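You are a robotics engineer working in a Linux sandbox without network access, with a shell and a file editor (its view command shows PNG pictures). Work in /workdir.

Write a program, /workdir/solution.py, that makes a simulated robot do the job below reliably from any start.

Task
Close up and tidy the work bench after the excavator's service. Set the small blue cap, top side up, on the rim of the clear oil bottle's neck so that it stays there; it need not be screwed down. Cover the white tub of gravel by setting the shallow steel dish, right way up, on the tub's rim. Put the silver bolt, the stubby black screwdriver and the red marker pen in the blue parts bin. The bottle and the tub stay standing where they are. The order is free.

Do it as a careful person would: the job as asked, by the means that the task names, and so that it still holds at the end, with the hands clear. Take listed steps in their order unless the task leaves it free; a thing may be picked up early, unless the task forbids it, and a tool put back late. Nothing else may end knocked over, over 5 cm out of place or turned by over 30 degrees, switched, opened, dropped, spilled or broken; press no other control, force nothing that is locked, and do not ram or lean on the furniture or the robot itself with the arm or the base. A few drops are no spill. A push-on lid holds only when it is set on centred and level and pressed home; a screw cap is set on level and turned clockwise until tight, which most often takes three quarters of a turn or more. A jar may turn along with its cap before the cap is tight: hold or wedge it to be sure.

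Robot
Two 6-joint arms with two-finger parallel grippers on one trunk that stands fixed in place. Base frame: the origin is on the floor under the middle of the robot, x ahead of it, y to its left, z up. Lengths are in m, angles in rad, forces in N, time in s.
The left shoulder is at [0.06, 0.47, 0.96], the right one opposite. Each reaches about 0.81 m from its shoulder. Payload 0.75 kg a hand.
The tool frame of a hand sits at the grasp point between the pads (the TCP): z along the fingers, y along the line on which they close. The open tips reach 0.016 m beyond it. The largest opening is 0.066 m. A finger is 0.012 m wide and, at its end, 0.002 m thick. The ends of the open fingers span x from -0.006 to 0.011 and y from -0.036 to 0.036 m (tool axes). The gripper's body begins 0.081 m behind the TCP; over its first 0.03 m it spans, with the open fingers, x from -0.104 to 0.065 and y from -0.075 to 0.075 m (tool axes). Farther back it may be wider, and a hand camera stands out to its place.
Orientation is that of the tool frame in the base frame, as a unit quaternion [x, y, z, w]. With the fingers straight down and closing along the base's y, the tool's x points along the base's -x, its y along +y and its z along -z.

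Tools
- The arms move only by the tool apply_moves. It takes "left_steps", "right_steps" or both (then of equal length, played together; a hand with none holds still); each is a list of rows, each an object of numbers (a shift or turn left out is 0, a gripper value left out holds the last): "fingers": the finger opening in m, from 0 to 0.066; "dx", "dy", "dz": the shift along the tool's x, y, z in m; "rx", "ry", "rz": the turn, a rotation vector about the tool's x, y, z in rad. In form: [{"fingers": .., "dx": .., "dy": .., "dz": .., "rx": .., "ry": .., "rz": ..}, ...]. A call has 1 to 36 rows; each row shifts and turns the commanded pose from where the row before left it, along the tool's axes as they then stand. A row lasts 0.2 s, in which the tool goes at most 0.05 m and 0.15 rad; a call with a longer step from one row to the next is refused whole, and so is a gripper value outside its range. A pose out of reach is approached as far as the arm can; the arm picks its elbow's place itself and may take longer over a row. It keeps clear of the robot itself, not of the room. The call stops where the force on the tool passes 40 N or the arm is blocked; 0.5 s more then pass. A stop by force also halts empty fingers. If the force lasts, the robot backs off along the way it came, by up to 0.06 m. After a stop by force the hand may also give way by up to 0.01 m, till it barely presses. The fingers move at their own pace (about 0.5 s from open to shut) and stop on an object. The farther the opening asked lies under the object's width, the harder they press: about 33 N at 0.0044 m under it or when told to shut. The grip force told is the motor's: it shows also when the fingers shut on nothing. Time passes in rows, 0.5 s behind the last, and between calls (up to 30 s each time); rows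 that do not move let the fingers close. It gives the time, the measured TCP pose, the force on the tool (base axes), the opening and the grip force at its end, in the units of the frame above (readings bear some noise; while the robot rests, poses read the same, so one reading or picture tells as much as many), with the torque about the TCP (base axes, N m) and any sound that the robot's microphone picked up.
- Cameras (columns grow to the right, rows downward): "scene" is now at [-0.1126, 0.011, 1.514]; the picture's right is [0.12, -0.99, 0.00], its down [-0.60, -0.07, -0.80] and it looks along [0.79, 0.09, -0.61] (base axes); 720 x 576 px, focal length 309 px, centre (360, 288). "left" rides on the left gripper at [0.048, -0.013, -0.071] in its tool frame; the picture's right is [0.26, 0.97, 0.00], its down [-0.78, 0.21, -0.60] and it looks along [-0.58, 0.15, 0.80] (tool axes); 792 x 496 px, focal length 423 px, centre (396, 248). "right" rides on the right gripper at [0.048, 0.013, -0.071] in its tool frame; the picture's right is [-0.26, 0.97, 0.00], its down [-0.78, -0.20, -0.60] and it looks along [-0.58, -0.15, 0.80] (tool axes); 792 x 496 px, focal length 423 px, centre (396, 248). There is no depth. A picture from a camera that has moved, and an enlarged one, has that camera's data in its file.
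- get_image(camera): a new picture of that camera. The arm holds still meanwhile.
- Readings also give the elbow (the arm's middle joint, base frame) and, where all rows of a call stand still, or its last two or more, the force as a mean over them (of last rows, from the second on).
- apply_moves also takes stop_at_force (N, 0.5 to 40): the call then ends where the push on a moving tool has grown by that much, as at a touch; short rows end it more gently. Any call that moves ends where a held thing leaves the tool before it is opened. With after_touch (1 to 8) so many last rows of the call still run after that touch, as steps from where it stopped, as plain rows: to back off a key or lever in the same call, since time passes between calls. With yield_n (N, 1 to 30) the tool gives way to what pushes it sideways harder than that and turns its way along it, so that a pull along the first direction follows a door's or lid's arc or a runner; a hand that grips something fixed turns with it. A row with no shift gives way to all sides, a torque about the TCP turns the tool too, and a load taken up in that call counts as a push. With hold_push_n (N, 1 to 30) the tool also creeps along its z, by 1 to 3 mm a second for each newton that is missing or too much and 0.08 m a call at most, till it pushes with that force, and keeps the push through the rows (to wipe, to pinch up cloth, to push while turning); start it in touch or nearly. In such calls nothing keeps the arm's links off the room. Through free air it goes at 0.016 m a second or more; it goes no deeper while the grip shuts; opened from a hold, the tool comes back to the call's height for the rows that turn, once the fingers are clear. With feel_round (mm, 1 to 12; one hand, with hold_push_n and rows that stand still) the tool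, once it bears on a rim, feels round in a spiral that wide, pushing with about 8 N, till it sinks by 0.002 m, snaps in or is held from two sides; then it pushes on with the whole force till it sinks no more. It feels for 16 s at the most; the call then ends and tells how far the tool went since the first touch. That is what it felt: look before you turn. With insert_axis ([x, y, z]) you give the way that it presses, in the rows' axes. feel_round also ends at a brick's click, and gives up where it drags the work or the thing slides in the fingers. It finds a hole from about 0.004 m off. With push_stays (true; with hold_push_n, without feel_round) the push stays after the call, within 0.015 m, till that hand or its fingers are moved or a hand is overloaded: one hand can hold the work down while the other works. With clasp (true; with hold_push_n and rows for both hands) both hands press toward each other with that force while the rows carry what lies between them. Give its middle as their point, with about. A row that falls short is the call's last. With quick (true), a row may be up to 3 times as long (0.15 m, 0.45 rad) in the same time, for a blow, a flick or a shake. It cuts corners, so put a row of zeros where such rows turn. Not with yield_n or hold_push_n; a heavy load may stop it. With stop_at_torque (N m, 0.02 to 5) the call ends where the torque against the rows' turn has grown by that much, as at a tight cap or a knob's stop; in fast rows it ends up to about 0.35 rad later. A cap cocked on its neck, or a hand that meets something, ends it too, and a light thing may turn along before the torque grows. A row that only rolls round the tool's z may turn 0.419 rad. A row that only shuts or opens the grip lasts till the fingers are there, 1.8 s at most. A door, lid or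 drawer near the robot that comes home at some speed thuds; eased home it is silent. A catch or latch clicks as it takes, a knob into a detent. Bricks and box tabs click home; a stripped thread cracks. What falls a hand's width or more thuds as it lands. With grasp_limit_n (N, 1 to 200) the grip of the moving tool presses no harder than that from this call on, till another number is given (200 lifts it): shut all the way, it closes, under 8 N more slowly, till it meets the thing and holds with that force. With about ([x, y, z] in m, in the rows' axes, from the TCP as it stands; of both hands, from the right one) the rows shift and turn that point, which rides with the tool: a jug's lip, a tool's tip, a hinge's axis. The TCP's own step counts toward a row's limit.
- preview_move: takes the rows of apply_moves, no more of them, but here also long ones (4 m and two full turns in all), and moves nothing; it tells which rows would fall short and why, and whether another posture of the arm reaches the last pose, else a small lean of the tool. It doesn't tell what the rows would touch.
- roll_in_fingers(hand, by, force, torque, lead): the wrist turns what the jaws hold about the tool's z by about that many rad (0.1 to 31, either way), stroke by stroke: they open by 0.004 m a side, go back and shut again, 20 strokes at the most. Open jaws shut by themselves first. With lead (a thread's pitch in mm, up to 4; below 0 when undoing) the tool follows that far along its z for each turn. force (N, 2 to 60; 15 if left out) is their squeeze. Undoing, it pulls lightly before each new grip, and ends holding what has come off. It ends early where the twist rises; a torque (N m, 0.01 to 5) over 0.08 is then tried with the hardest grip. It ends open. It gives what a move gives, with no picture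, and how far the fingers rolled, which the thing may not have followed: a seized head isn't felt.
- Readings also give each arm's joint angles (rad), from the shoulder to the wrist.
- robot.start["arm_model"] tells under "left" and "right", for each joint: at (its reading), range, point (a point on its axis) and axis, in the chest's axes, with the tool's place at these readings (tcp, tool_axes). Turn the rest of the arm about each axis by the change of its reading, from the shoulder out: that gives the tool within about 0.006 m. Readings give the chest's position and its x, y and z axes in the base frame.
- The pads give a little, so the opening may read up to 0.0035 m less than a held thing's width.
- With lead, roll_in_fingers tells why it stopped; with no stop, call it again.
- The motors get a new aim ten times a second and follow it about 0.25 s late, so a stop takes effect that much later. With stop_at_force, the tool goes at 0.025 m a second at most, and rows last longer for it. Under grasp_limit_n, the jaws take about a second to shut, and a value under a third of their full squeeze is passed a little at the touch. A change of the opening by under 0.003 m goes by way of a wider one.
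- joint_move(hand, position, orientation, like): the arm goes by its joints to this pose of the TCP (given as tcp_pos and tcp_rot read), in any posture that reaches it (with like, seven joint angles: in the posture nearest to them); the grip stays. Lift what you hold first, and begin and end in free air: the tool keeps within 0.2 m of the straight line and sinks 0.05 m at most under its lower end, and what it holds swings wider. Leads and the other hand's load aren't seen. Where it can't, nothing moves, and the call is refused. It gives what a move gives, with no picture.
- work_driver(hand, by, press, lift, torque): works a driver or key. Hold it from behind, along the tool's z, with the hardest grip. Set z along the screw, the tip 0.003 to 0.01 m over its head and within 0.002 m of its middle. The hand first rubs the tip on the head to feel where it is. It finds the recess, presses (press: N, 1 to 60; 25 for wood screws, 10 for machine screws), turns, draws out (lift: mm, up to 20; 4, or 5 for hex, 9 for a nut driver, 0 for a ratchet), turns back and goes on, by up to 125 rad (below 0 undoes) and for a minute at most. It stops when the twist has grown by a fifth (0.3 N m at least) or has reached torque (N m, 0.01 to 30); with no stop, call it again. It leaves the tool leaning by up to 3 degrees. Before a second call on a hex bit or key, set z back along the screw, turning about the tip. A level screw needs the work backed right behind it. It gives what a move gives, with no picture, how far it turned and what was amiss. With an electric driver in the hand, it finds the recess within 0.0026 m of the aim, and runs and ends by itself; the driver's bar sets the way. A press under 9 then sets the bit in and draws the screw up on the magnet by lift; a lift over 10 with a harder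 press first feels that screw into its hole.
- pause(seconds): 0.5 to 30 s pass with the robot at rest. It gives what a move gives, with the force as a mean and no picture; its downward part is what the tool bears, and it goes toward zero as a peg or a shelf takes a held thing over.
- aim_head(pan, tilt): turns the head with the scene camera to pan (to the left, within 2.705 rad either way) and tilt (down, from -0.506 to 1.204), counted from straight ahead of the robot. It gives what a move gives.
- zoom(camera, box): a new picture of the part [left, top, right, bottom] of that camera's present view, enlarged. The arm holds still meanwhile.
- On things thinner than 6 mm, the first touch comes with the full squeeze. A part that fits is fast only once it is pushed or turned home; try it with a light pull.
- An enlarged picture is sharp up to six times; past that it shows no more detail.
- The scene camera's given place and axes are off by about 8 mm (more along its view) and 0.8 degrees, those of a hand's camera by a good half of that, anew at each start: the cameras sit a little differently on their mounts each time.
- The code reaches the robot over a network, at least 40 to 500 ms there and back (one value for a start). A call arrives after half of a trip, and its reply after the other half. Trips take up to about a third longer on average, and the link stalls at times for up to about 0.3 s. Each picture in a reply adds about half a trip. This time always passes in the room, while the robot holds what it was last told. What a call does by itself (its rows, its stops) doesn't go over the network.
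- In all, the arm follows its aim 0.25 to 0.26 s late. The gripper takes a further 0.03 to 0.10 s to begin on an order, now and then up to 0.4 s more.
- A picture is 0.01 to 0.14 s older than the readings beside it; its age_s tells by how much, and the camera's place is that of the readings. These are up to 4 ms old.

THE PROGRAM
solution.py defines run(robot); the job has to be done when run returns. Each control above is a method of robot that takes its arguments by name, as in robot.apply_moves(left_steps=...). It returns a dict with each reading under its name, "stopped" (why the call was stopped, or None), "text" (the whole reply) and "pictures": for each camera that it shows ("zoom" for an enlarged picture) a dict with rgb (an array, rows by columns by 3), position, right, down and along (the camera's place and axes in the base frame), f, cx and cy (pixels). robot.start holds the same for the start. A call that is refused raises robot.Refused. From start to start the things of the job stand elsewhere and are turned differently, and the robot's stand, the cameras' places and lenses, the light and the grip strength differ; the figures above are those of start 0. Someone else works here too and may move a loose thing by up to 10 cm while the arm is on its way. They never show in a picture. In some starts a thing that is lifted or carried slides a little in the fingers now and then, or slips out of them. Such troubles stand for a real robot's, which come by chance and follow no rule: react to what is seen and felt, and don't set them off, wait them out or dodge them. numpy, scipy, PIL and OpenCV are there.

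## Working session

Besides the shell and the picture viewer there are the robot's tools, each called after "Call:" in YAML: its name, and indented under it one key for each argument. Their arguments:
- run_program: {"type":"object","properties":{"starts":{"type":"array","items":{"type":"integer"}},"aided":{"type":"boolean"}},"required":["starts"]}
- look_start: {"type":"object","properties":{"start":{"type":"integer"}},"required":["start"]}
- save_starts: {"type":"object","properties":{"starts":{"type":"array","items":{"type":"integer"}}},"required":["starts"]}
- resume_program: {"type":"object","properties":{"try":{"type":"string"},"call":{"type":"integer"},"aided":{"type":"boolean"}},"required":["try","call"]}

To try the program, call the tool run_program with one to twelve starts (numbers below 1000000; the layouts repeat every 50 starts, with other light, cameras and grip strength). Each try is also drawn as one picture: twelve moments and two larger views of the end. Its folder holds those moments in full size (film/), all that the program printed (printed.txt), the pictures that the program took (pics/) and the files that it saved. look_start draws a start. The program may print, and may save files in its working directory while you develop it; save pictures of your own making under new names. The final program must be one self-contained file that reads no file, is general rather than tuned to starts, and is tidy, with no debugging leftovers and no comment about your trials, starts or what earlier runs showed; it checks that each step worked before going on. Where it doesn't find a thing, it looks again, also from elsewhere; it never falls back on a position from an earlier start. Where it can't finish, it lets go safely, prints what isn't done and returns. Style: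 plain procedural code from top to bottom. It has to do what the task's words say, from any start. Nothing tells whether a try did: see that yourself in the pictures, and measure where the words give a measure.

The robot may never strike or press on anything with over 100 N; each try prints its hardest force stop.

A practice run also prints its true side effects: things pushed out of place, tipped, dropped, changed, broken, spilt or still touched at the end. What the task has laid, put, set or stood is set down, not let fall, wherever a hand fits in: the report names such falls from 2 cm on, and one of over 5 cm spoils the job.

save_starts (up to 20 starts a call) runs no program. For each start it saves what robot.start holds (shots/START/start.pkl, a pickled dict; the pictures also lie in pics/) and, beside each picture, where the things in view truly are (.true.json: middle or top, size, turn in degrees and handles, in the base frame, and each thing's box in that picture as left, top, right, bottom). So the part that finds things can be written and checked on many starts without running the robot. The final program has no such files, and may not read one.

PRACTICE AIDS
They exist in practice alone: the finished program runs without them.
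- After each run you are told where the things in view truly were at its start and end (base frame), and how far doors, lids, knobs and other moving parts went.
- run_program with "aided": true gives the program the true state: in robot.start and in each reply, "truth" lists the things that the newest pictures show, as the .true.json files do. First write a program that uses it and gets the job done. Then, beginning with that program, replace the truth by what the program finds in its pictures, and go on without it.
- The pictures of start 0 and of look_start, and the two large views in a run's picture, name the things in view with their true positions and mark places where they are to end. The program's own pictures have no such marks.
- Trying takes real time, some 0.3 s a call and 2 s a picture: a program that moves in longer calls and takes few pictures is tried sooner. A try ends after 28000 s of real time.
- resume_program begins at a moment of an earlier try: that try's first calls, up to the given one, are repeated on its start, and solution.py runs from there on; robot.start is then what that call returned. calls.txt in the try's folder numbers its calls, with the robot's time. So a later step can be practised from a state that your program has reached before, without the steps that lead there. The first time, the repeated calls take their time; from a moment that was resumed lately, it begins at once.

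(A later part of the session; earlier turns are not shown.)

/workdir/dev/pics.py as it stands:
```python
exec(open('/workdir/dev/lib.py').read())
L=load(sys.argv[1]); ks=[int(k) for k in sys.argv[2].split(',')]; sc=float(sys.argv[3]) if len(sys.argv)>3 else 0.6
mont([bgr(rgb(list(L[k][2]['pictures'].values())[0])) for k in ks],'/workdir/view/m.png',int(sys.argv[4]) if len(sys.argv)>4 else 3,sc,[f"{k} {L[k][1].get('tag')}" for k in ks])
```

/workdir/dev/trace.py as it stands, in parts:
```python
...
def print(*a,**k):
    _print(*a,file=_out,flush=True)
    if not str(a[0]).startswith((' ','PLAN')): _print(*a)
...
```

```bash
cd /workdir && cat > /tmp/sl.py <<'E'
import glob,re,numpy as np
n=0;runs=0
for f in sorted(glob.glob('/workdir/runs/0[12]*/trace.txt')):
    prev=None;runs+=1
    for l in open(f):
        if l.startswith('PLAN'): prev=None
        m=re.match(r'\s*(\d+) (held|load) (\w+).* err \[([^\]]*)\] yaw (-?\d+) tilt (\d+)/(\d+)',l)
        if m:
            e=np.array(m[4].split(),float); 
            if prev is None: n+=1
            dt=abs(int(m[6])-int(m[7]))
            if m[2]=='held' and prev is not None and (abs(e[2]-prev[0][2])>3 or np.linalg.norm(e-prev[0])>8 or (abs(dt-prev[1])>8 and prev[2]<10)): print(f.split('/')[-2],l.strip()[:100],'| before',prev[0],prev[2])
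            if m[2]=='held' and prev is None and (abs(e[2])>5): print(f.split('/')[-2],'FIRST',l.strip()[:100])
            if m[2]=='load':
                h=np.array(l.strip().split('[')[-1][:-1].split(),float)
                if prev is not None and (np.linalg.norm(h-prev[3])>4 or dt>9): print(f.split('/')[-2],l.strip()[:130],'| before',prev[3])
                prev=(e,dt,int(m[7]),h)
            else: prev=(e,dt,int(m[7]))
print(runs,'runs',n,'carries')
E
python3 /tmp/sl.py | cut -c1-175
```

```text
014_start12 59 held marker err [ 8.5 -2.9  3.5] yaw 1 tilt 27/31 gap 0.0154 | before [ 8.7 -4.8 -0.6] 2
014_start14 209 load dish True sc 0.82 sh 0.29 err [-1.9  5.8  3.4] yaw 0 tilt 4/5 gap 0.0026 [32.9 52.1 41.9] | before [29.7 52.9 45.6]
014_start16 220 load dish True sc 0.86 sh 0.33 err [-4.6  8.7  2.2] yaw 0 tilt 6/6 gap 0.0029 [15.  53.1 48.1] | before [11.8 55.1 52. ]
014_start18 124 held screwdriver err [-1.4  7.9  1.4] yaw -1 tilt 22/22 gap 0.0332 | before [-1.  -1.9 -0.1] 1
014_start21 212 load dish True sc 0.67 sh 0.39 err [1.1 8.1 0.2] yaw 0 tilt 4/4 gap 0.004 [39.4 55.5 44.8] | before [34.7 53.5 42.2]
015_start13 FIRST 113 held screwdriver err [ -4.9 -36.3  40. ] yaw 2 tilt 6/69 gap 0.0243
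015_start23 217 load dish True sc 0.56 sh 0.33 err [-2.6 -8.1 -2.2] yaw 0 tilt 6/3 gap 0.0032 [25.4 52.5 46.8] | before [28.8 55.4 42.7]
015_start26 62 held marker err [-2.9  3.4 -0.5] yaw -0 tilt 23/37 gap 0.0155 | before [-3.5  1.3 -0.6] 3
015_start26 252 load dish True sc 0.71 sh 0.26 err [-7.8  4.8  3.6] yaw 0 tilt 10/7 gap 0.0025 [ 11.1 -50.2  52.9] | before [  8.7 -52.5  46.5]
017_start13 228 load dish True sc 0.68 sh 0.31 err [-4.4 -2.6 28. ] yaw 0 tilt 5/1 gap 0.0027 [23.6 58.  39.6] | before [28.  57.8 33.6]
017_start13 255 load dish True sc 0.64 sh 0.38 err [10.5 -0.1 11.9] yaw 0 tilt 48/39 gap 0.0021 [34.9 51.  47.2] | before [23.6 58.  39.6]
017_start13 258 load dish True sc 0.67 sh 0.44 err [ 0.4 -5.  10.5] yaw 0 tilt 5/14 gap 0.0024 [33.  54.8 55.1] | before [34.9 51.  47.2]
017_start13 314 load dish True sc 0.83 sh 0.25 err [-3.1 -1.5  3.7] yaw 0 tilt 8/7 gap 0.0022 [  7.7 -50.9  47.5] | before [  5.  -52.4  50.5]
017_start13 363 load cap True sc 0.80 sh 1.00 err [ 0.7 -4.5 -0. ] yaw 0 tilt 1/1 gap 0.0321 [11.4 -0.2 22.9] | before [ 7.8 -0.2 17.7]
017_start2 219 load dish True sc 0.79 sh 0.30 err [-8.8 -0.4 -0.1] yaw 0 tilt 4/5 gap 0.0042 [ 31.6 -51.   46.5] | before [ 30.3 -53.   49.9]
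017_start23 222 load dish True sc 0.65 sh 0.39 err [-10.6   0.1  -5.2] yaw 0 tilt 52/46 gap 0.0049 [40.2 52.6 41.9] | before [34.  57.2 37.3]
017_start27 199 load dish True sc 0.84 sh 0.28 err [-5.   6.5  2.4] yaw 0 tilt 4/4 gap 0.0029 [28.7 50.4 45.1] | before [28.  53.7 47.8]
017_start30 200 load dish True sc 0.72 sh 0.27 err [-4.6 -0.4  1.1] yaw 0 tilt 3/4 gap 0.003 [10.3 51.8 49.2] | before [ 6.  54.8 53. ]
017_start31 247 load dish True sc 0.64 sh 0.30 err [0.5 8.7 0.8] yaw 0 tilt 4/4 gap 0.0047 [40.6 55.6 33.2] | before [33.6 55.8 43.4]
017_start34 194 load dish True sc 0.69 sh 0.20 err [-4.2 -6.6 -2. ] yaw 0 tilt 7/4 gap 0.0024 [ 21.4 -58.2  52.9] | before [ 22.6 -59.8  48.6]
018_start13 220 load dish True sc 0.82 sh 0.32 err [ 1.4 -3.7  0.4] yaw 0 tilt 6/6 gap 0.0026 [18.7 55.2 49.8] | before [19.  56.5 44.7]
018_start36 74 held marker err [ 0.5 -6.3  3.1] yaw -0 tilt 25/41 gap 0.0156 | before [ 3.8 -5.  -0.7] 19
020_start0 61 held marker err [0.6 1.8 2.7] yaw 1 tilt 27/33 gap 0.0155 | before [ 1.6  1.9 -0.4] 1
020_start0 245 load dish True sc 0.64 sh 0.21 err [ 6.6 -4.6 -7. ] yaw 0 tilt 8/11 gap 0.0034 [-30.7 -54.9  50.9] | before [-25.  -57.   41.2]
020_start0 295 load dish True sc 0.82 sh 0.19 err [1.6 0.6 1. ] yaw 0 tilt 4/5 gap 0.0035 [  4.2 -54.2  47. ] | before [  3.5 -57.3  51. ]
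020_start1 250 load dish True sc 0.66 sh 0.47 err [15.   0.9 -5.1] yaw 0 tilt 3/4 gap 0.004 [-27.1 -54.4  58.2] | before [-20.8 -56.5  46.4]
020_start32 246 load dish False sc 0.47 sh 0.19 err [  2.7   4.5 -16.1] yaw 0 tilt 4/14 gap 0.0039 [-35.8 -54.9  60.2] | before [-35.8 -54.9  60.2]
021_start56 122 held screwdriver err [-2.3  1.6 -0.7] yaw -1 tilt 20/24 gap 0.0321 | before [ 5.2  5.8 -1.9] 5
021_start59 152 held bolt err [0.4 0.5 2.1] yaw -2 tilt 42/45 gap 0.0085 | before [ 3.2  3.5 -3. ] 8
021_start60 210 load dish True sc 0.64 sh 0.31 err [-2.9  7.  -0.1] yaw 0 tilt 12/14 gap 0.0052 [-23.5 -57.9  44.8] | before [-26.7 -56.8  40.3]
021_start61 201 load dish False sc 0.40 sh 0.21 err [-6.1 -5.3 13.4] yaw 0 tilt 5/25 gap 0.0039 [-26.7  56.7  40.9] | before [-26.7  56.7  40.9]
021_start64 FIRST 110 held screwdriver err [-2.3  4.  41.2] yaw -1 tilt 4/16 gap 0.0236
022_start70 207 load dish True sc 0.73 sh 0.26 err [-2.   3.5  1.5] yaw 0 tilt 3/4 gap 0.0048 [30.8 56.2 37.3] | before [32.4 56.7 41. ]
022_start71 258 load dish True sc 0.77 sh 0.24 err [ 1.  -1.3 -3.9] yaw 0 tilt 7/8 gap 0.004 [-31.5 -52.8  50.6] | before [-36.1 -53.1  53.3]
022_start72 221 load dish True sc 0.75 sh 0.26 err [ 7.3  6.3 -0.4] yaw 0 tilt 6/6 gap 0.0032 [33.6 51.5 44.7] | before [30.2 52.2 47.1]
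022_start75 130 held screwdriver err [-4.5  2.9  2.9] yaw -1 tilt 42/43 gap 0.0335 | before [-5.1  2.7 -0.7] 4
022_start76 201 load dish True sc 0.77 sh 0.25 err [-1.2  3.3  3.2] yaw 0 tilt 11/10 gap 0.0025 [  8.8 -53.2  49. ] | before [  7.6 -54.5  53. ]
022_start78 62 held marker err [-8.9 10.2  5.9] yaw -5 tilt 25/29 gap 0.0157 | before [-5.3 10.8  0.9] 2
023_start88 227 load dish True sc 0.65 sh 0.23 err [  0.3 -12.   -6.5] yaw 0 tilt 9/11 gap 0.0041 [-32.3 -55.9  52.3] | before [-28.9 -56.2  40.5]
024_start100 194 load dish True sc 0.64 sh 0.24 err [ 3.8  0.2 -8.7] yaw 0 tilt 4/18 gap 0.0043 [36.9 52.3 41.3] | before [38.7 53.5 38.3]
024_start101 209 load dish True sc 0.68 sh 0.45 err [14.5  0.3 -3.9] yaw 0 tilt 4/3 gap 0.0035 [-26.3 -57.4  53.8] | before [-20.7 -56.5  46.4]
024_start109 195 held bolt err [ 2.6 -4.4  3.8] yaw 1 tilt 29/29 gap 0.0083 | before [-3.9  5.6  0.5] 4
024_start111 202 load dish False sc 0.55 sh 0.23 err [-2.3 -8.5 -3.6] yaw 0 tilt 5/18 gap 0.0042 [-31.8  56.2  47.4] | before [-31.8  56.2  47.4]
024_start111 253 load dish True sc 0.77 sh 0.21 err [ 9.4 -3.5 -3.4] yaw 0 tilt 4/3 gap 0.0032 [12.3 54.5 57.2] | before [11.1 56.  61.1]
026_start1 290 load dish True sc 0.63 sh 0.46 err [14.4 -1.  -4.9] yaw 0 tilt 4/4 gap 0.0039 [-25.7 -54.3  59.3] | before [-20.8 -56.5  46.3]
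026_start3 425 load cap True sc 0.73 sh 1.00 err [ 2.2 -3.4 -2.3] yaw 0 tilt 6/171 gap 0.0328 [ 4.  -0.2 21.8] | before [ 4.5 -0.2 20.4]
026_start3 435 load cap True sc 0.77 sh 1.00 err [-0.6 -4.4 -3.1] yaw 0 tilt 33/176 gap 0.0328 [ 2.5 -0.4 21.5] | before [ 4.  -0.2 21.8]
026_start3 438 load cap True sc 0.76 sh 1.00 err [-0.7 -4.9 -2.2] yaw 0 tilt 32/176 gap 0.0328 [ 2.6 -0.6 21.4] | before [ 2.5 -0.4 21.5]
026_start3 448 load cap True sc 0.76 sh 1.00 err [-0.1 -5.  -3.2] yaw 0 tilt 30/176 gap 0.0328 [ 2.9 -0.5 21.4] | before [ 2.6 -0.6 21.4]
026_start3 456 load cap True sc 0.76 sh 1.00 err [-0.1 -4.7 -3.3] yaw 0 tilt 32/176 gap 0.0328 [ 2.4 -0.8 21.5] | before [ 2.9 -0.5 21.4]
026_start3 467 load cap True sc 0.76 sh 1.00 err [ 0.3 -4.9 -3.7] yaw 0 tilt 34/176 gap 0.0328 [ 1.9 -1.  21.7] | before [ 2.4 -0.8 21.5]
026_start3 478 load cap True sc 0.76 sh 1.00 err [-0.2 -4.7 -2.7] yaw 0 tilt 33/176 gap 0.0328 [ 2.3 -0.7 21.6] | before [ 1.9 -1.  21.7]
026_start3 495 load cap True sc 0.78 sh 1.00 err [-1.8 -2.5 -1.4] yaw 0 tilt 18/163 gap 0.0328 [ 1.8 -1.4 21. ] | before [ 2.3 -0.7 21.6]
026_start3 497 load cap True sc 0.80 sh 1.00 err [-0.  -2.5 -1.1] yaw 0 tilt 7/144 gap 0.0328 [ 1.5 -1.2 20.7] | before [ 1.8 -1.4 21. ]
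026_start3 507 load cap True sc 0.77 sh 1.00 err [-0.2 -2.6 -1.6] yaw 0 tilt 1/143 gap 0.0328 [ 1.5 -1.2 20.7] | before [ 1.5 -1.2 20.7]
026_start3 518 load cap True sc 0.78 sh 1.00 err [-1.8 -2.5 -0.9] yaw 0 tilt 19/163 gap 0.0328 [ 1.2 -0.8 20.9] | before [ 1.5 -1.2 20.7]
026_start3 521 load cap True sc 0.75 sh 1.00 err [ 0.8 -2.1 -1.5] yaw 0 tilt 5/141 gap 0.0328 [ 1.3 -1.3 20.6] | before [ 1.2 -0.8 20.9]
026_start3 532 load cap True sc 0.75 sh 1.00 err [ 0.3 -2.5 -1.6] yaw 0 tilt 2/144 gap 0.0328 [ 0.9 -1.8 20.5] | before [ 1.3 -1.3 20.6]
026_start3 543 load cap True sc 0.79 sh 1.00 err [-2.3 -3.  -1.6] yaw 0 tilt 20/163 gap 0.0328 [ 0.9 -1.4 20.7] | before [ 0.9 -1.8 20.5]
026_start3 545 load cap True sc 0.79 sh 1.00 err [-0.8 -1.4 -1.4] yaw 0 tilt 10/146 gap 0.0328 [ 0.9 -1.3 20.6] | before [ 0.9 -1.4 20.7]
026_start3 587 load cap True sc 0.76 sh 1.00 err [-0.6 -4.8 -2.3] yaw 0 tilt 35/172 gap 0.0325 [ 1.1 -0.3 19.3] | before [ 1.8 -0.4 20.3]
026_start3 600 load cap True sc 0.74 sh 1.00 err [-1.9 -5.  -0. ] yaw 0 tilt 14/168 gap 0.0325 [ 2.3  0.2 17.8] | before [ 1.1 -0.3 19.3]
026_start3 612 load cap True sc 0.78 sh 1.00 err [-2.5 -2.4 -1.2] yaw 0 tilt 17/167 gap 0.0325 [ 0.7 -0.7 18.8] | before [ 2.3  0.2 17.8]
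026_start3 614 load cap True sc 0.76 sh 1.00 err [ 0.7 -2.4 -1.8] yaw 0 tilt 6/148 gap 0.0325 [-0.2 -0.8 19.1] | before [ 0.7 -0.7 18.8]
026_start3 623 load cap True sc 0.79 sh 1.00 err [ 0.6 -2.4 -1.4] yaw 0 tilt 4/151 gap 0.0325 [ 0.  -0.7 18.7] | before [-0.2 -0.8 19.1]
026_start3 636 load cap True sc 0.78 sh 1.00 err [-2.6 -2.3 -1. ] yaw 0 tilt 21/167 gap 0.0325 [-0.3 -0.9 18.6] | before [ 0.  -0.7 18.7]
026_start3 638 load cap True sc 0.72 sh 1.00 err [ 0.4 -2.7 -0.3] yaw 0 tilt 7/144 gap 0.0325 [ 0.2 -0.7 18.1] | before [-0.3 -0.9 18.6]
026_start3 648 load cap True sc 0.78 sh 1.00 err [ 0.3 -4.1 -1.3] yaw 0 tilt 38/146 gap 0.0325 [ 2.6 -0.6 18.2] | before [ 0.2 -0.7 18.1]
026_start3 660 load cap True sc 0.74 sh 1.00 err [ 0.2 -4.1 -2.1] yaw 0 tilt 13/167 gap 0.0325 [ 1.3 -0.4 20. ] | before [ 2.6 -0.6 18.2]
026_start3 663 load cap True sc 0.77 sh 1.00 err [-2.4 -5.  -1.5] yaw 0 tilt 6/178 gap 0.0325 [ 2.2 -0.4 18.9] | before [ 1.3 -0.4 20. ]
026_start3 707 load cap True sc 0.75 sh 1.00 err [-0.9 -5.1 -3.1] yaw 0 tilt 36/172 gap 0.0328 [-0.2 -0.2 18.9] | before [ 1.7 -0.3 18.8]
026_start3 719 load cap True sc 0.72 sh 1.00 err [-3.7 -5.4  0.9] yaw 0 tilt 12/171 gap 0.0328 [ 3.4  0.4 16. ] | before [-0.2 -0.2 18.9]
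026_start3 731 load cap True sc 0.78 sh 1.00 err [-2.1 -2.4 -1.3] yaw 0 tilt 18/167 gap 0.0328 [-0.2 -0.4 18.3] | before [ 3.4  0.4 16. ]
026_start3 734 load cap True sc 0.74 sh 1.00 err [ 0.3 -2.4 -0.5] yaw 0 tilt 5/147 gap 0.0328 [-0.5 -0.8 18.1] | before [-0.2 -0.4 18.3]
026_start3 741 load cap True sc 0.74 sh 1.00 err [ 1.  -2.6 -1.4] yaw 0 tilt 2/149 gap 0.0328 [-0.9 -1.2 18.2] | before [-0.5 -0.8 18.1]
026_start3 753 load cap True sc 0.78 sh 1.00 err [-3.1 -2.5 -1.4] yaw 0 tilt 20/167 gap 0.0328 [-1.  -0.7 18. ] | before [-0.9 -1.2 18.2]
026_start3 756 load cap True sc 0.73 sh 1.00 err [ 0.2 -2.7 -0.5] yaw 0 tilt 7/143 gap 0.0328 [-0.8 -0.8 17.7] | before [-1.  -0.7 18. ]
026_start3 767 load cap True sc 0.74 sh 1.00 err [ 0.4 -2.1 -0.7] yaw 0 tilt 2/146 gap 0.0328 [-0.8 -0.8 17.7] | before [-0.8 -0.8 17.7]
026_start3 778 load cap True sc 0.78 sh 1.00 err [-2.3 -2.2 -1. ] yaw 0 tilt 21/167 gap 0.0328 [-1.3 -0.8 18.1] | before [-0.8 -0.8 17.7]
026_start3 781 load cap True sc 0.79 sh 1.00 err [-1.  -1.2 -0.4] yaw 0 tilt 11/149 gap 0.0328 [-1.4 -0.8 18. ] | before [-1.3 -0.8 18.1]
026_start3 902 load cap True sc 0.72 sh 1.00 err [ 2.9 -3.2 -2.1] yaw 0 tilt 6/172 gap 0.0322 [ 3.5 -0.2 22.8] | before [ 3.4 -0.1 22.3]
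026_start3 911 load cap True sc 0.78 sh 1.00 err [ 0.4 -4.4 -2.5] yaw 0 tilt 35/176 gap 0.0322 [ 1.2 -0.1 22. ] | before [ 3.5 -0.2 22.8]
026_start3 921 load cap True sc 0.76 sh 1.00 err [-0.5 -4.3 -2.3] yaw 0 tilt 33/177 gap 0.0322 [ 1.3 -0.4 21.8] | before [ 1.2 -0.1 22. ]
026_start3 927 load cap True sc 0.77 sh 1.00 err [-0.5 -4.2 -2.9] yaw 0 tilt 33/176 gap 0.0322 [ 1.3 -0.4 21.8] | before [ 1.3 -0.4 21.8]
026_start3 935 load cap True sc 0.78 sh 1.00 err [-0.5 -3.9 -2.4] yaw 0 tilt 33/176 gap 0.0322 [ 1.3 -0.4 21.8] | before [ 1.3 -0.4 21.8]
026_start3 943 load cap True sc 0.76 sh 1.00 err [ 0.1 -4.3 -3.4] yaw 0 tilt 33/176 gap 0.0322 [ 1.2 -0.7 21.9] | before [ 1.3 -0.4 21.8]
026_start3 955 load cap True sc 0.78 sh 1.00 err [-0.1 -4.  -2.7] yaw 0 tilt 33/176 gap 0.0322 [ 1.2 -0.7 21.9] | before [ 1.2 -0.7 21.9]
026_start3 963 load cap True sc 0.76 sh 1.00 err [ 0.1 -4.5 -2. ] yaw 0 tilt 33/176 gap 0.0322 [ 1.2 -0.7 21.9] | before [ 1.2 -0.7 21.9]
026_start3 978 load cap True sc 0.77 sh 1.00 err [ 0.2 -4.  -3.1] yaw 0 tilt 33/176 gap 0.0322 [ 1.2 -0.7 21.9] | before [ 1.2 -0.7 21.9]
026_start3 989 load cap True sc 0.78 sh 1.00 err [ 0.2 -4.2 -2.6] yaw 0 tilt 34/176 gap 0.0322 [ 1.2 -0.7 21.9] | before [ 1.2 -0.7 21.9]
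026_start3 991 load cap True sc 0.78 sh 1.00 err [-0.3 -4.5 -2.7] yaw 0 tilt 34/176 gap 0.0322 [ 1.2 -0.7 21.9] | before [ 1.2 -0.7 21.9]
026_start3 997 load cap True sc 0.78 sh 1.00 err [ 0.4 -4.8 -2.8] yaw 0 tilt 33/176 gap 0.0322 [ 1.2 -0.7 21.9] | before [ 1.2 -0.7 21.9]
026_start3 1027 load cap True sc 0.79 sh 1.00 err [-2.  -2.4 -1.4] yaw 0 tilt 18/165 gap 0.0322 [ 1.6 -0.2 21.1] | before [ 1.2 -0.7 21.9]
026_start3 1029 load cap True sc 0.73 sh 1.00 err [ 1.  -2.2 -0.9] yaw 0 tilt 5/146 gap 0.0322 [ 1.5 -0.3 21. ] | before [ 1.6 -0.2 21.1]
026_start3 1039 load cap True sc 0.77 sh 1.00 err [ 0.9 -2.5 -0.9] yaw 0 tilt 1/148 gap 0.0322 [ 1.5 -0.3 21. ] | before [ 1.5 -0.3 21. ]
026_start3 1050 load cap True sc 0.80 sh 1.00 err [-2.1 -2.3 -1.5] yaw 0 tilt 18/165 gap 0.0322 [ 1.4 -0.3 21. ] | before [ 1.5 -0.3 21. ]
026_start3 1052 load cap True sc 0.82 sh 1.00 err [ 0.5 -4.2  1.2] yaw 0 tilt 40/145 gap 0.0322 [ 5.2  0.  18.2] | before [ 1.4 -0.3 21. ]
026_start3 1060 load cap True sc 0.76 sh 1.00 err [ 1.3 -3.3  1.2] yaw 0 tilt 11/171 gap 0.0322 [ 5.1  0.  18.6] | before [ 5.2  0.  18.2]
026_start3 1065 load cap True sc 0.76 sh 1.00 err [ 0.5 -5.3 -0.8] yaw 0 tilt 12/171 gap 0.0322 [ 4.1 -0.6 20.7] | before [ 5.1  0.  18.6]
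026_start3 1067 load cap True sc 0.76 sh 1.00 err [ 0.4 -4.6 -0.6] yaw 0 tilt 13/170 gap 0.0322 [ 4.1 -0.6 20.7] | before [ 4.1 -0.6 20.7]
026_start3 1069 load cap True sc 0.76 sh 1.00 err [ 0.4 -4.6 -0.4] yaw 0 tilt 13/170 gap 0.0322 [ 4.1 -0.6 20.7] | before [ 4.1 -0.6 20.7]
026_start3 1080 load cap True sc 0.76 sh 1.00 err [ 0.7 -5.2 -0.8] yaw 0 tilt 11/172 gap 0.0322 [ 4.1 -0.6 20.7] | before [ 4.1 -0.6 20.7]
026_start3 1090 load cap True sc 0.77 sh 1.00 err [ 1.  -4.9  0.2] yaw 0 tilt 14/169 gap 0.0322 [ 4.1 -0.6 20.7] | before [ 4.1 -0.6 20.7]
026_start3 1099 load cap True sc 0.75 sh 1.00 err [ 0.5 -5.2 -0.7] yaw 0 tilt 12/171 gap 0.0322 [ 4.1 -0.6 20.7] | before [ 4.1 -0.6 20.7]
026_start3 1112 load cap True sc 0.75 sh 1.00 err [ 1.7 -5.5 -1. ] yaw 0 tilt 12/171 gap 0.0322 [ 4.1 -0.6 20.7] | before [ 4.1 -0.6 20.7]
026_start3 1119 load cap True sc 0.76 sh 1.00 err [ 0.1 -4.3 -0.4] yaw 0 tilt 13/171 gap 0.0322 [ 4.2 -0.6 20.2] | before [ 4.1 -0.6 20.7]
026_start3 1125 load cap True sc 0.75 sh 1.00 err [ 0.7 -5.  -0.5] yaw 0 tilt 12/171 gap 0.0322 [ 4.2 -0.6 20.2] | before [ 4.2 -0.6 20.2]
026_start3 1131 load cap True sc 0.77 sh 1.00 err [ 0.2 -4.4  0.1] yaw 0 tilt 12/171 gap 0.0322 [ 4.2 -0.6 20.2] | before [ 4.2 -0.6 20.2]
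026_start3 1153 load cap True sc 0.73 sh 1.00 err [-0.1 -3.3 -1.9] yaw 0 tilt 15/166 gap 0.0322 [ 3.3 -0.1 21.5] | before [ 4.2 -0.6 20.2]
026_start3 1155 load cap True sc 0.78 sh 1.00 err [-2.6 -6.3 -1.7] yaw 0 tilt 5/179 gap 0.0322 [ 3.7 -0.5 20.9] | before [ 3.3 -0.1 21.5]
026_start3 1199 load cap True sc 0.77 sh 1.00 err [-0.5 -4.6 -2.6] yaw 0 tilt 38/174 gap 0.0326 [ 1.9 -0.2 20.2] | before [ 4.2 -0.4 20.7]
026_start3 1209 load cap True sc 0.74 sh 1.00 err [ 0.2 -4.9 -1.1] yaw 0 tilt 22/170 gap 0.0326 [ 1.9 -0.5 19.8] | before [ 1.9 -0.2 20.2]
< truncated lines 113-419 >
... 0.0324 [10.5  0.2 13.4] | before [10.5  0.2 13.4]
026_start5 2372 load cap True sc 0.76 sh 1.00 err [-0.8 -1.3  0.8] yaw 0 tilt 1/176 gap 0.0324 [10.5  0.3 13.5] | before [10.5  0.2 13.4]
026_start5 2384 load cap True sc 0.79 sh 1.00 err [ 2.7 -2.2 -0.5] yaw 0 tilt 4/176 gap 0.0324 [ 8.9 -0.7 16.4] | before [10.5  0.3 13.5]
026_start5 2396 load cap True sc 0.78 sh 1.00 err [ 2.1 -2.   0.4] yaw 0 tilt 4/176 gap 0.0324 [ 8.9 -0.7 16.4] | before [ 8.9 -0.7 16.4]
026_start5 2416 load cap True sc 0.80 sh 1.00 err [ 0.9 -1.3  1.7] yaw 0 tilt 45/138 gap 0.0324 [10.2  0.2 13.8] | before [ 8.9 -0.7 16.4]
026_start5 2419 load cap True sc 0.78 sh 1.00 err [ 3.8 -1.6 -0.4] yaw 0 tilt 6/174 gap 0.0324 [ 8.4 -1.1 17.2] | before [10.2  0.2 13.8]
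026_start5 2459 load cap True sc 0.72 sh 1.00 err [ 2.  -1.8  0.4] yaw 0 tilt 7/172 gap 0.0323 [ 9.4 -0.4 16.2] | before [ 9.3 -0.4 16.2]
026_start5 2469 load cap True sc 0.79 sh 1.00 err [-0.2 -1.4  0.6] yaw 0 tilt 3/180 gap 0.0323 [10.4  0.1 14. ] | before [ 9.4 -0.4 16.2]
026_start5 2477 load cap True sc 0.79 sh 1.00 err [ 0.3 -1.5  1.3] yaw 0 tilt 3/180 gap 0.0323 [10.4  0.1 14. ] | before [10.4  0.1 14. ]
026_start5 2484 load cap True sc 0.79 sh 1.00 err [-0.1 -1.9  1.1] yaw 0 tilt 3/180 gap 0.0323 [10.4  0.1 14. ] | before [10.4  0.1 14. ]
026_start5 2489 load cap True sc 0.79 sh 1.00 err [ 0.  -1.3  0.7] yaw 0 tilt 4/179 gap 0.0323 [10.4  0.1 14. ] | before [10.4  0.1 14. ]
026_start5 2496 load cap True sc 0.79 sh 1.00 err [-0.1 -1.6  0.6] yaw 0 tilt 3/179 gap 0.0323 [10.4  0.1 14. ] | before [10.4  0.1 14. ]
026_start5 2502 load cap True sc 0.79 sh 1.00 err [-0.3 -2.1  1.4] yaw 0 tilt 4/179 gap 0.0323 [10.4  0.1 14. ] | before [10.4  0.1 14. ]
026_start5 2505 load cap True sc 0.79 sh 1.00 err [ 0.4 -1.9  1. ] yaw 0 tilt 4/179 gap 0.0323 [10.4  0.1 14. ] | before [10.4  0.1 14. ]
026_start5 2517 load cap True sc 0.79 sh 1.00 err [ 0.1 -1.6  1.6] yaw 0 tilt 3/179 gap 0.0323 [10.4  0.1 14. ] | before [10.4  0.1 14. ]
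026_start5 2523 load cap True sc 0.78 sh 1.00 err [-0.4 -1.7  1.6] yaw 0 tilt 4/179 gap 0.0323 [10.7  0.1 13.7] | before [10.4  0.1 14. ]
026_start5 2526 load cap True sc 0.79 sh 1.00 err [-0.6 -1.4  1.4] yaw 0 tilt 3/179 gap 0.0323 [10.7  0.1 13.7] | before [10.7  0.1 13.7]
026_start5 2541 load cap True sc 0.80 sh 1.00 err [ 0.9 -1.4  1.7] yaw 0 tilt 42/141 gap 0.0323 [10.7  0.1 13.7] | before [10.7  0.1 13.7]
026_start5 2544 load cap True sc 0.77 sh 1.00 err [-0.2 -1.7  0.6] yaw 0 tilt 7/169 gap 0.0323 [10.7  0.1 13.7] | before [10.7  0.1 13.7]
026_start5 2554 load cap True sc 0.77 sh 1.00 err [-0.6 -1.9  1. ] yaw 0 tilt 2/175 gap 0.0323 [10.7  0.1 13.7] | before [10.7  0.1 13.7]
026_start5 2561 load cap True sc 0.78 sh 1.00 err [-0.7 -1.8  0.8] yaw 0 tilt 2/175 gap 0.0323 [10.7  0.1 13.7] | before [10.7  0.1 13.7]
026_start5 2565 load cap True sc 0.77 sh 1.00 err [-0.9 -1.6  1. ] yaw 0 tilt 2/175 gap 0.0323 [10.7  0.1 13.7] | before [10.7  0.1 13.7]
026_start5 2570 load cap True sc 0.77 sh 1.00 err [-0.7 -1.5  1. ] yaw 0 tilt 2/175 gap 0.0323 [10.7  0.1 13.7] | before [10.7  0.1 13.7]
026_start5 2576 load cap True sc 0.78 sh 1.00 err [ 0.2 -2.2  1.2] yaw 0 tilt 2/177 gap 0.0323 [10.6  0.2 13.8] | before [10.7  0.1 13.7]
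026_start5 2580 load cap True sc 0.78 sh 1.00 err [-0.5 -1.5  0.3] yaw 0 tilt 2/178 gap 0.0323 [10.6  0.2 13.8] | before [10.6  0.2 13.8]
026_start5 2583 load cap True sc 0.79 sh 1.00 err [ 2.7 -1.2 -0.1] yaw 0 tilt 3/177 gap 0.0323 [ 9.1 -0.4 16.5] | before [10.6  0.2 13.8]
026_start5 2590 load cap True sc 0.78 sh 1.00 err [ 2.5 -2.2 -0. ] yaw 0 tilt 2/178 gap 0.0323 [ 9.1 -0.4 16.5] | before [ 9.1 -0.4 16.5]
026_start5 2602 load cap True sc 0.78 sh 1.00 err [ 2.6 -1.9  0. ] yaw 0 tilt 3/177 gap 0.0323 [ 9.1 -0.4 16.5] | before [ 9.1 -0.4 16.5]
026_start5 2619 load cap True sc 0.81 sh 1.00 err [ 0.5 -1.1  1.5] yaw 0 tilt 44/138 gap 0.0323 [10.5  0.2 13.8] | before [ 9.1 -0.4 16.5]
026_start5 2621 load cap True sc 0.78 sh 1.00 err [-0.7 -2.1  0.6] yaw 0 tilt 6/170 gap 0.0323 [10.5  0.2 13.8] | before [10.5  0.2 13.8]
026_start5 2629 load cap True sc 0.78 sh 1.00 err [-0.8 -1.3  0.5] yaw 0 tilt 2/175 gap 0.0323 [10.5  0.2 13.8] | before [10.5  0.2 13.8]
026_start5 2637 load cap True sc 0.78 sh 1.00 err [ 0.2 -1.8  1.2] yaw 0 tilt 2/175 gap 0.0323 [10.5  0.2 13.8] | before [10.5  0.2 13.8]
026_start5 2642 load cap True sc 0.78 sh 1.00 err [ 0.1 -1.3  0.6] yaw 0 tilt 2/175 gap 0.0323 [10.5  0.2 13.8] | before [10.5  0.2 13.8]
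026_start5 2647 load cap True sc 0.78 sh 1.00 err [-0.3 -1.7  0.4] yaw 0 tilt 1/176 gap 0.0323 [10.5  0.2 13.8] | before [10.5  0.2 13.8]
026_start5 2651 load cap True sc 0.78 sh 1.00 err [-0.5 -2.2  1.1] yaw 0 tilt 2/177 gap 0.0323 [10.6  0.2 13.7] | before [10.5  0.2 13.8]
026_start5 2658 load cap True sc 0.78 sh 1.00 err [-0.7 -1.7  0.8] yaw 0 tilt 2/176 gap 0.0323 [10.6  0.2 13.7] | before [10.6  0.2 13.7]
026_start5 2664 load cap True sc 0.78 sh 1.00 err [-0.7 -1.9  0.5] yaw 0 tilt 2/176 gap 0.0323 [10.6  0.2 13.7] | before [10.6  0.2 13.7]
026_start5 2683 load cap True sc 0.80 sh 1.00 err [ 0.4 -1.   1.4] yaw 0 tilt 45/138 gap 0.0323 [10.4  0.3 13.9] | before [10.6  0.2 13.7]
026_start5 2686 load cap True sc 0.79 sh 1.00 err [ 3.  -1.1 -0.4] yaw 0 tilt 6/173 gap 0.0323 [ 9.  -0.5 16.5] | before [10.4  0.3 13.9]
026_start5 2733 load cap True sc 0.75 sh 1.00 err [-0.3 -2.2  0.6] yaw 0 tilt 7/169 gap 0.0326 [11.6  0.3 12.3] | before [11.5  0.2 12.6]
026_start5 2741 load cap True sc 0.77 sh 1.00 err [-0.6 -2.1  0.7] yaw 0 tilt 1/176 gap 0.0326 [11.6  0.3 12.3] | before [11.6  0.3 12.3]
026_start5 2749 load cap True sc 0.77 sh 1.00 err [-0.9 -1.8  0.7] yaw 0 tilt 0/176 gap 0.0326 [11.6  0.3 12.3] | before [11.6  0.3 12.3]
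026_start5 2754 load cap True sc 0.77 sh 1.00 err [-0.1 -2.   0.5] yaw 0 tilt 0/176 gap 0.0326 [11.6  0.3 12.3] | before [11.6  0.3 12.3]
026_start5 2760 load cap True sc 0.77 sh 1.00 err [-0.4 -1.5  1.3] yaw 0 tilt 1/178 gap 0.0326 [11.6  0.3 12.3] | before [11.6  0.3 12.3]
026_start5 2771 load cap True sc 0.78 sh 1.00 err [-0.2 -1.8  0.7] yaw 0 tilt 0/177 gap 0.0326 [11.6  0.3 12.3] | before [11.6  0.3 12.3]
026_start5 2775 load cap True sc 0.78 sh 1.00 err [-0.1 -2.1  1. ] yaw 0 tilt 0/177 gap 0.0326 [11.6  0.3 12.3] | before [11.6  0.3 12.3]
026_start5 2779 load cap True sc 0.77 sh 1.00 err [ 0.1 -1.4  1.4] yaw 0 tilt 1/177 gap 0.0326 [11.6  0.3 12.3] | before [11.6  0.3 12.3]
026_start5 2785 load cap True sc 0.77 sh 1.00 err [ 0.1 -2.3  1.2] yaw 0 tilt 1/178 gap 0.0324 [11.5  0.3 12.5] | before [11.6  0.3 12.3]
026_start5 2800 load cap True sc 0.80 sh 1.00 err [ 0.6 -1.7  1.6] yaw 0 tilt 43/140 gap 0.0326 [11.5  0.3 12.5] | before [11.5  0.3 12.5]
026_start5 2802 load cap True sc 0.77 sh 1.00 err [-0.9 -2.3  0.4] yaw 0 tilt 7/170 gap 0.0326 [11.4  0.3 12.5] | before [11.5  0.3 12.5]
026_start5 2810 load cap True sc 0.77 sh 1.00 err [-0.3 -2.1  0.8] yaw 0 tilt 3/174 gap 0.0326 [11.4  0.3 12.5] | before [11.4  0.3 12.5]
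026_start5 2818 load cap True sc 0.77 sh 1.00 err [-0.6 -1.6  0.7] yaw 0 tilt 2/175 gap 0.0326 [11.4  0.3 12.5] | before [11.4  0.3 12.5]
026_start5 2821 load cap True sc 0.77 sh 1.00 err [-0.2 -1.2  0.4] yaw 0 tilt 2/175 gap 0.0326 [11.4  0.3 12.5] | before [11.4  0.3 12.5]
026_start5 2829 load cap True sc 0.77 sh 1.00 err [ 0.5 -2.2  1.1] yaw 0 tilt 1/176 gap 0.0326 [11.4  0.3 12.5] | before [11.4  0.3 12.5]
026_start5 2831 load cap True sc 0.77 sh 1.00 err [ 0.1 -2.   0.4] yaw 0 tilt 1/176 gap 0.0326 [11.4  0.3 12.5] | before [11.4  0.3 12.5]
026_start5 2836 load cap True sc 0.78 sh 1.00 err [ 0.1 -2.   0. ] yaw 0 tilt 1/177 gap 0.0326 [11.4  0.3 12.5] | before [11.4  0.3 12.5]
026_start5 2853 load cap True sc 0.78 sh 1.00 err [ 0.9 -1.1  2.3] yaw 0 tilt 48/135 gap 0.0325 [11.6  0.4 11.9] | before [11.4  0.3 12.5]
026_start5 2855 load cap True sc 0.77 sh 1.00 err [ 2.6 -1.4  0.3] yaw 0 tilt 9/170 gap 0.0325 [10.  -0.5 15. ] | before [11.6  0.4 11.9]
026_start5 2863 load cap True sc 0.77 sh 1.00 err [ 2.9 -1.9  0.2] yaw 0 tilt 5/175 gap 0.0325 [10.  -0.5 15. ] | before [10.  -0.5 15. ]
026_start5 2870 load cap True sc 0.76 sh 1.00 err [ 2.5 -1.8 -0.5] yaw 0 tilt 4/176 gap 0.0325 [10.  -0.5 15. ] | before [10.  -0.5 15. ]
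026_start5 2876 load cap True sc 0.76 sh 1.00 err [ 2.4 -2.2  0.2] yaw 0 tilt 4/176 gap 0.0325 [10.  -0.5 15. ] | before [10.  -0.5 15. ]
026_start5 2889 load cap True sc 0.78 sh 1.00 err [-0.  -0.9  1.7] yaw 0 tilt 48/134 gap 0.0325 [11.5  0.5 12.1] | before [10.  -0.5 15. ]
026_start5 2892 load cap True sc 0.76 sh 1.00 err [-0.3 -2.6  0.7] yaw 0 tilt 4/173 gap 0.0325 [11.6  0.5 11.9] | before [11.5  0.5 12.1]
026_start5 2940 load cap True sc 0.79 sh 1.00 err [ 1.6 -1.3  0.6] yaw 0 tilt 10/169 gap 0.0326 [10.2 -0.4 17.3] | before [11.5  0.3 14.8]
026_start5 2948 load cap True sc 0.79 sh 1.00 err [ 2.3 -1.6  0.1] yaw 0 tilt 2/178 gap 0.0326 [10.2 -0.4 17.3] | before [10.2 -0.4 17.3]
026_start5 2956 load cap True sc 0.78 sh 1.00 err [ 2.3 -1.5  0.1] yaw 0 tilt 0/180 gap 0.0326 [10.2 -0.4 17.3] | before [10.2 -0.4 17.3]
026_start5 2965 load cap True sc 0.79 sh 1.00 err [ 2.8 -1.7 -0. ] yaw 0 tilt 1/180 gap 0.0326 [10.2 -0.4 17.3] | before [10.2 -0.4 17.3]
026_start5 2978 load cap True sc 0.79 sh 1.00 err [ 1.9 -2.2  0.3] yaw 0 tilt 1/179 gap 0.0326 [10.2 -0.4 17.3] | before [10.2 -0.4 17.3]
026_start5 2984 load cap True sc 0.79 sh 1.00 err [ 2.6 -2.1 -0.2] yaw 0 tilt 1/179 gap 0.0326 [10.2 -0.4 17.3] | before [10.2 -0.4 17.3]
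026_start5 2995 load cap True sc 0.79 sh 1.00 err [ 1.8 -2.   0.4] yaw 0 tilt 0/179 gap 0.0326 [10.2 -0.4 17.3] | before [10.2 -0.4 17.3]
026_start5 2999 load cap True sc 0.79 sh 1.00 err [ 2.2 -2.  -0. ] yaw 0 tilt 0/180 gap 0.0326 [10.2 -0.4 17.3] | before [10.2 -0.4 17.3]
026_start5 3007 load cap True sc 0.79 sh 1.00 err [ 2. -2.  0.] yaw 0 tilt 1/178 gap 0.0326 [10.2 -0.4 17.3] | before [10.2 -0.4 17.3]
026_start5 3010 load cap True sc 0.79 sh 1.00 err [ 1.6 -1.8  0.3] yaw 0 tilt 1/179 gap 0.0326 [10.2 -0.4 17.3] | before [10.2 -0.4 17.3]
026_start5 3019 load cap True sc 0.79 sh 1.00 err [ 1.6 -1.3 -0.3] yaw 0 tilt 1/179 gap 0.0326 [10.2 -0.4 17.3] | before [10.2 -0.4 17.3]
026_start5 3034 load cap True sc 0.80 sh 1.00 err [ 1.1 -0.8  1.6] yaw 0 tilt 44/138 gap 0.0326 [11.4  0.3 14.7] | before [10.2 -0.4 17.3]
026_start5 3036 load cap True sc 0.78 sh 1.00 err [-0.8 -1.8  1.1] yaw 0 tilt 7/170 gap 0.0326 [11.3  0.3 14.9] | before [11.4  0.3 14.7]
026_start5 3043 load cap True sc 0.78 sh 1.00 err [-0.1 -1.9  1.3] yaw 0 tilt 3/174 gap 0.0326 [11.3  0.3 14.9] | before [11.3  0.3 14.9]
026_start5 3048 load cap True sc 0.79 sh 1.00 err [-0.6 -2.   1.4] yaw 0 tilt 2/175 gap 0.0326 [11.3  0.3 14.9] | before [11.3  0.3 14.9]
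026_start5 3052 load cap True sc 0.79 sh 1.00 err [-0.1 -1.7  0.6] yaw 0 tilt 2/175 gap 0.0326 [11.3  0.3 14.9] | before [11.3  0.3 14.9]
026_start5 3060 load cap True sc 0.79 sh 1.00 err [ 0.1 -2.3  1. ] yaw 0 tilt 1/176 gap 0.0326 [11.3  0.3 14.9] | before [11.3  0.3 14.9]
026_start5 3067 load cap True sc 0.78 sh 1.00 err [ 0.3 -1.8  0.9] yaw 0 tilt 2/175 gap 0.0326 [11.3  0.3 14.9] | before [11.3  0.3 14.9]
026_start5 3074 load cap True sc 0.79 sh 1.00 err [-0.2 -1.9  0.9] yaw 0 tilt 2/176 gap 0.0326 [11.3  0.3 14.9] | before [11.3  0.3 14.9]
026_start5 3088 load cap True sc 0.80 sh 1.00 err [ 0.6 -1.   2.2] yaw 0 tilt 45/138 gap 0.0326 [11.3  0.3 14.9] | before [11.3  0.3 14.9]
026_start5 3090 load cap True sc 0.78 sh 1.00 err [-0.2 -1.6  0.9] yaw 0 tilt 7/170 gap 0.0326 [11.4  0.3 14.8] | before [11.3  0.3 14.9]
026_start5 3098 load cap True sc 0.77 sh 1.00 err [ 1.3 -1.9  0.3] yaw 0 tilt 6/174 gap 0.0326 [10.2 -0.2 17.2] | before [11.4  0.3 14.8]
026_start5 3102 load cap True sc 0.79 sh 1.00 err [ 1.3 -1.7 -0.1] yaw 0 tilt 4/175 gap 0.0326 [10.2 -0.2 17.2] | before [10.2 -0.2 17.2]
026_start5 3111 load cap True sc 0.79 sh 1.00 err [ 1.6 -2.3 -0.3] yaw 0 tilt 5/175 gap 0.0326 [10.2 -0.2 17.2] | before [10.2 -0.2 17.2]
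026_start5 3119 load cap True sc 0.79 sh 1.00 err [ 1.4 -1.3 -0.2] yaw 0 tilt 5/175 gap 0.0326 [10.2 -0.2 17.2] | before [10.2 -0.2 17.2]
026_start5 3132 load cap True sc 0.79 sh 1.00 err [ 2.  -1.3 -0.6] yaw 0 tilt 5/175 gap 0.0326 [10.2 -0.2 17.2] | before [10.2 -0.2 17.2]
026_start5 3137 load cap True sc 0.79 sh 1.00 err [ 1.8 -1.5 -0.3] yaw 0 tilt 4/175 gap 0.0326 [10.2 -0.2 17.2] | before [10.2 -0.2 17.2]
026_start5 3149 load cap True sc 0.78 sh 1.00 err [ 1.7 -2.3 -0.1] yaw 0 tilt 5/175 gap 0.0326 [10.2 -0.2 17.2] | before [10.2 -0.2 17.2]
026_start5 3158 load cap True sc 0.79 sh 1.00 err [ 1.9 -2.  -0.6] yaw 0 tilt 5/175 gap 0.0326 [10.2 -0.2 17.2] | before [10.2 -0.2 17.2]
026_start5 3170 load cap True sc 0.79 sh 1.00 err [ 1.9 -2.1 -0.3] yaw 0 tilt 5/174 gap 0.0326 [10.2 -0.2 17.2] | before [10.2 -0.2 17.2]
026_start5 3176 load cap True sc 0.78 sh 1.00 err [ 1.7 -2.  -0.6] yaw 0 tilt 5/175 gap 0.0326 [10.2 -0.2 17.2] | before [10.2 -0.2 17.2]
026_start5 3195 load cap True sc 0.80 sh 1.00 err [ 0.3 -0.8  2.1] yaw 0 tilt 45/137 gap 0.0326 [11.3  0.3 14.9] | before [10.2 -0.2 17.2]
026_start5 3198 load cap True sc 0.75 sh 1.00 err [-0.  -2.2  0.6] yaw 0 tilt 3/173 gap 0.0326 [11.3  0.2 15. ] | before [11.3  0.3 14.9]
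028_start115 201 load dish True sc 0.77 sh 0.22 err [2.1 1.  0.5] yaw 0 tilt 7/7 gap 0.0031 [29.2 55.9 44.7] | before [28.9 56.5 40. ]
028_start118 281 load dish True sc 0.75 sh 0.21 err [-2.5  5.8  3.1] yaw 0 tilt 4/4 gap 0.0025 [15.4 52.3 49.5] | before [ 9.6 55.2 56.1]
028_start119 221 load dish True sc 0.70 sh 0.29 err [ 11.6 -16.6  -2.1] yaw 0 tilt 8/4 gap 0.004 [21.8 49.3 54.7] | before [24.2 52.7 49. ]
028_start121 251 load dish True sc 0.71 sh 0.26 err [ 0.4  2.  -1.6] yaw 0 tilt 2/3 gap 0.0024 [-43.1 -53.5  53.9] | before [-26.6 -56.8  40.4]
028_start125 205 load dish True sc 0.67 sh 0.42 err [ 4.3  1.3 -5.1] yaw 0 tilt 9/9 gap 0.0033 [-24.5  56.6  55.3] | before [-25.7  60.1  51. ]
029_start127 197 load dish True sc 0.73 sh 0.37 err [-3.2  2.1 -0.1] yaw 0 tilt 3/4 gap 0.0027 [22.2 53.  55.8] | before [17.4 53.3 51.7]
029_start128 208 load dish True sc 0.65 sh 0.25 err [ -5.3   9.9 -25. ] yaw 0 tilt 7/20 gap 0.0044 [47.3 36.2 49.5] | before [39.3 47.6 43. ]
029_start131 185 held bolt err [ 3.4 -3.9  0.4] yaw 4 tilt 19/58 gap 0.0084 | before [-3.9 -0.9 -1.2] 60
029_start131 234 load dish True sc 0.65 sh 0.27 err [ 2.6 -6.7 -3.8] yaw 0 tilt 7/6 gap 0.0033 [-28.6  56.8  49.1] | before [-28.   56.1  44.6]
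029_start134 74 held marker err [-4.3  1.9 13.3] yaw -3 tilt 24/49 gap 0.0154 | before [ 1.3 -3.9  0.6] 2
029_start134 85 held marker err [ 6.1 -2.  14. ] yaw 0 tilt 15/41 gap 0.0154 | before [-4.3  1.9 13.3] 49
029_start134 87 held marker err [-4.5  3.2 13.5] yaw -9 tilt 30/53 gap 0.0155 | before [ 6.1 -2.  14. ] 41
029_start134 228 load dish True sc 0.70 sh 0.20 err [ 4.4 -3.  -6.6] yaw 0 tilt 14/15 gap 0.0025 [-22.3  54.6  59.5] | before [-20.3  56.2  47.6]
129 runs 711 carries
```

```bash
cd /workdir && python3 dev/pics.py 029_start134/ 57,75,88 0.55
```

```text
(no output)
```

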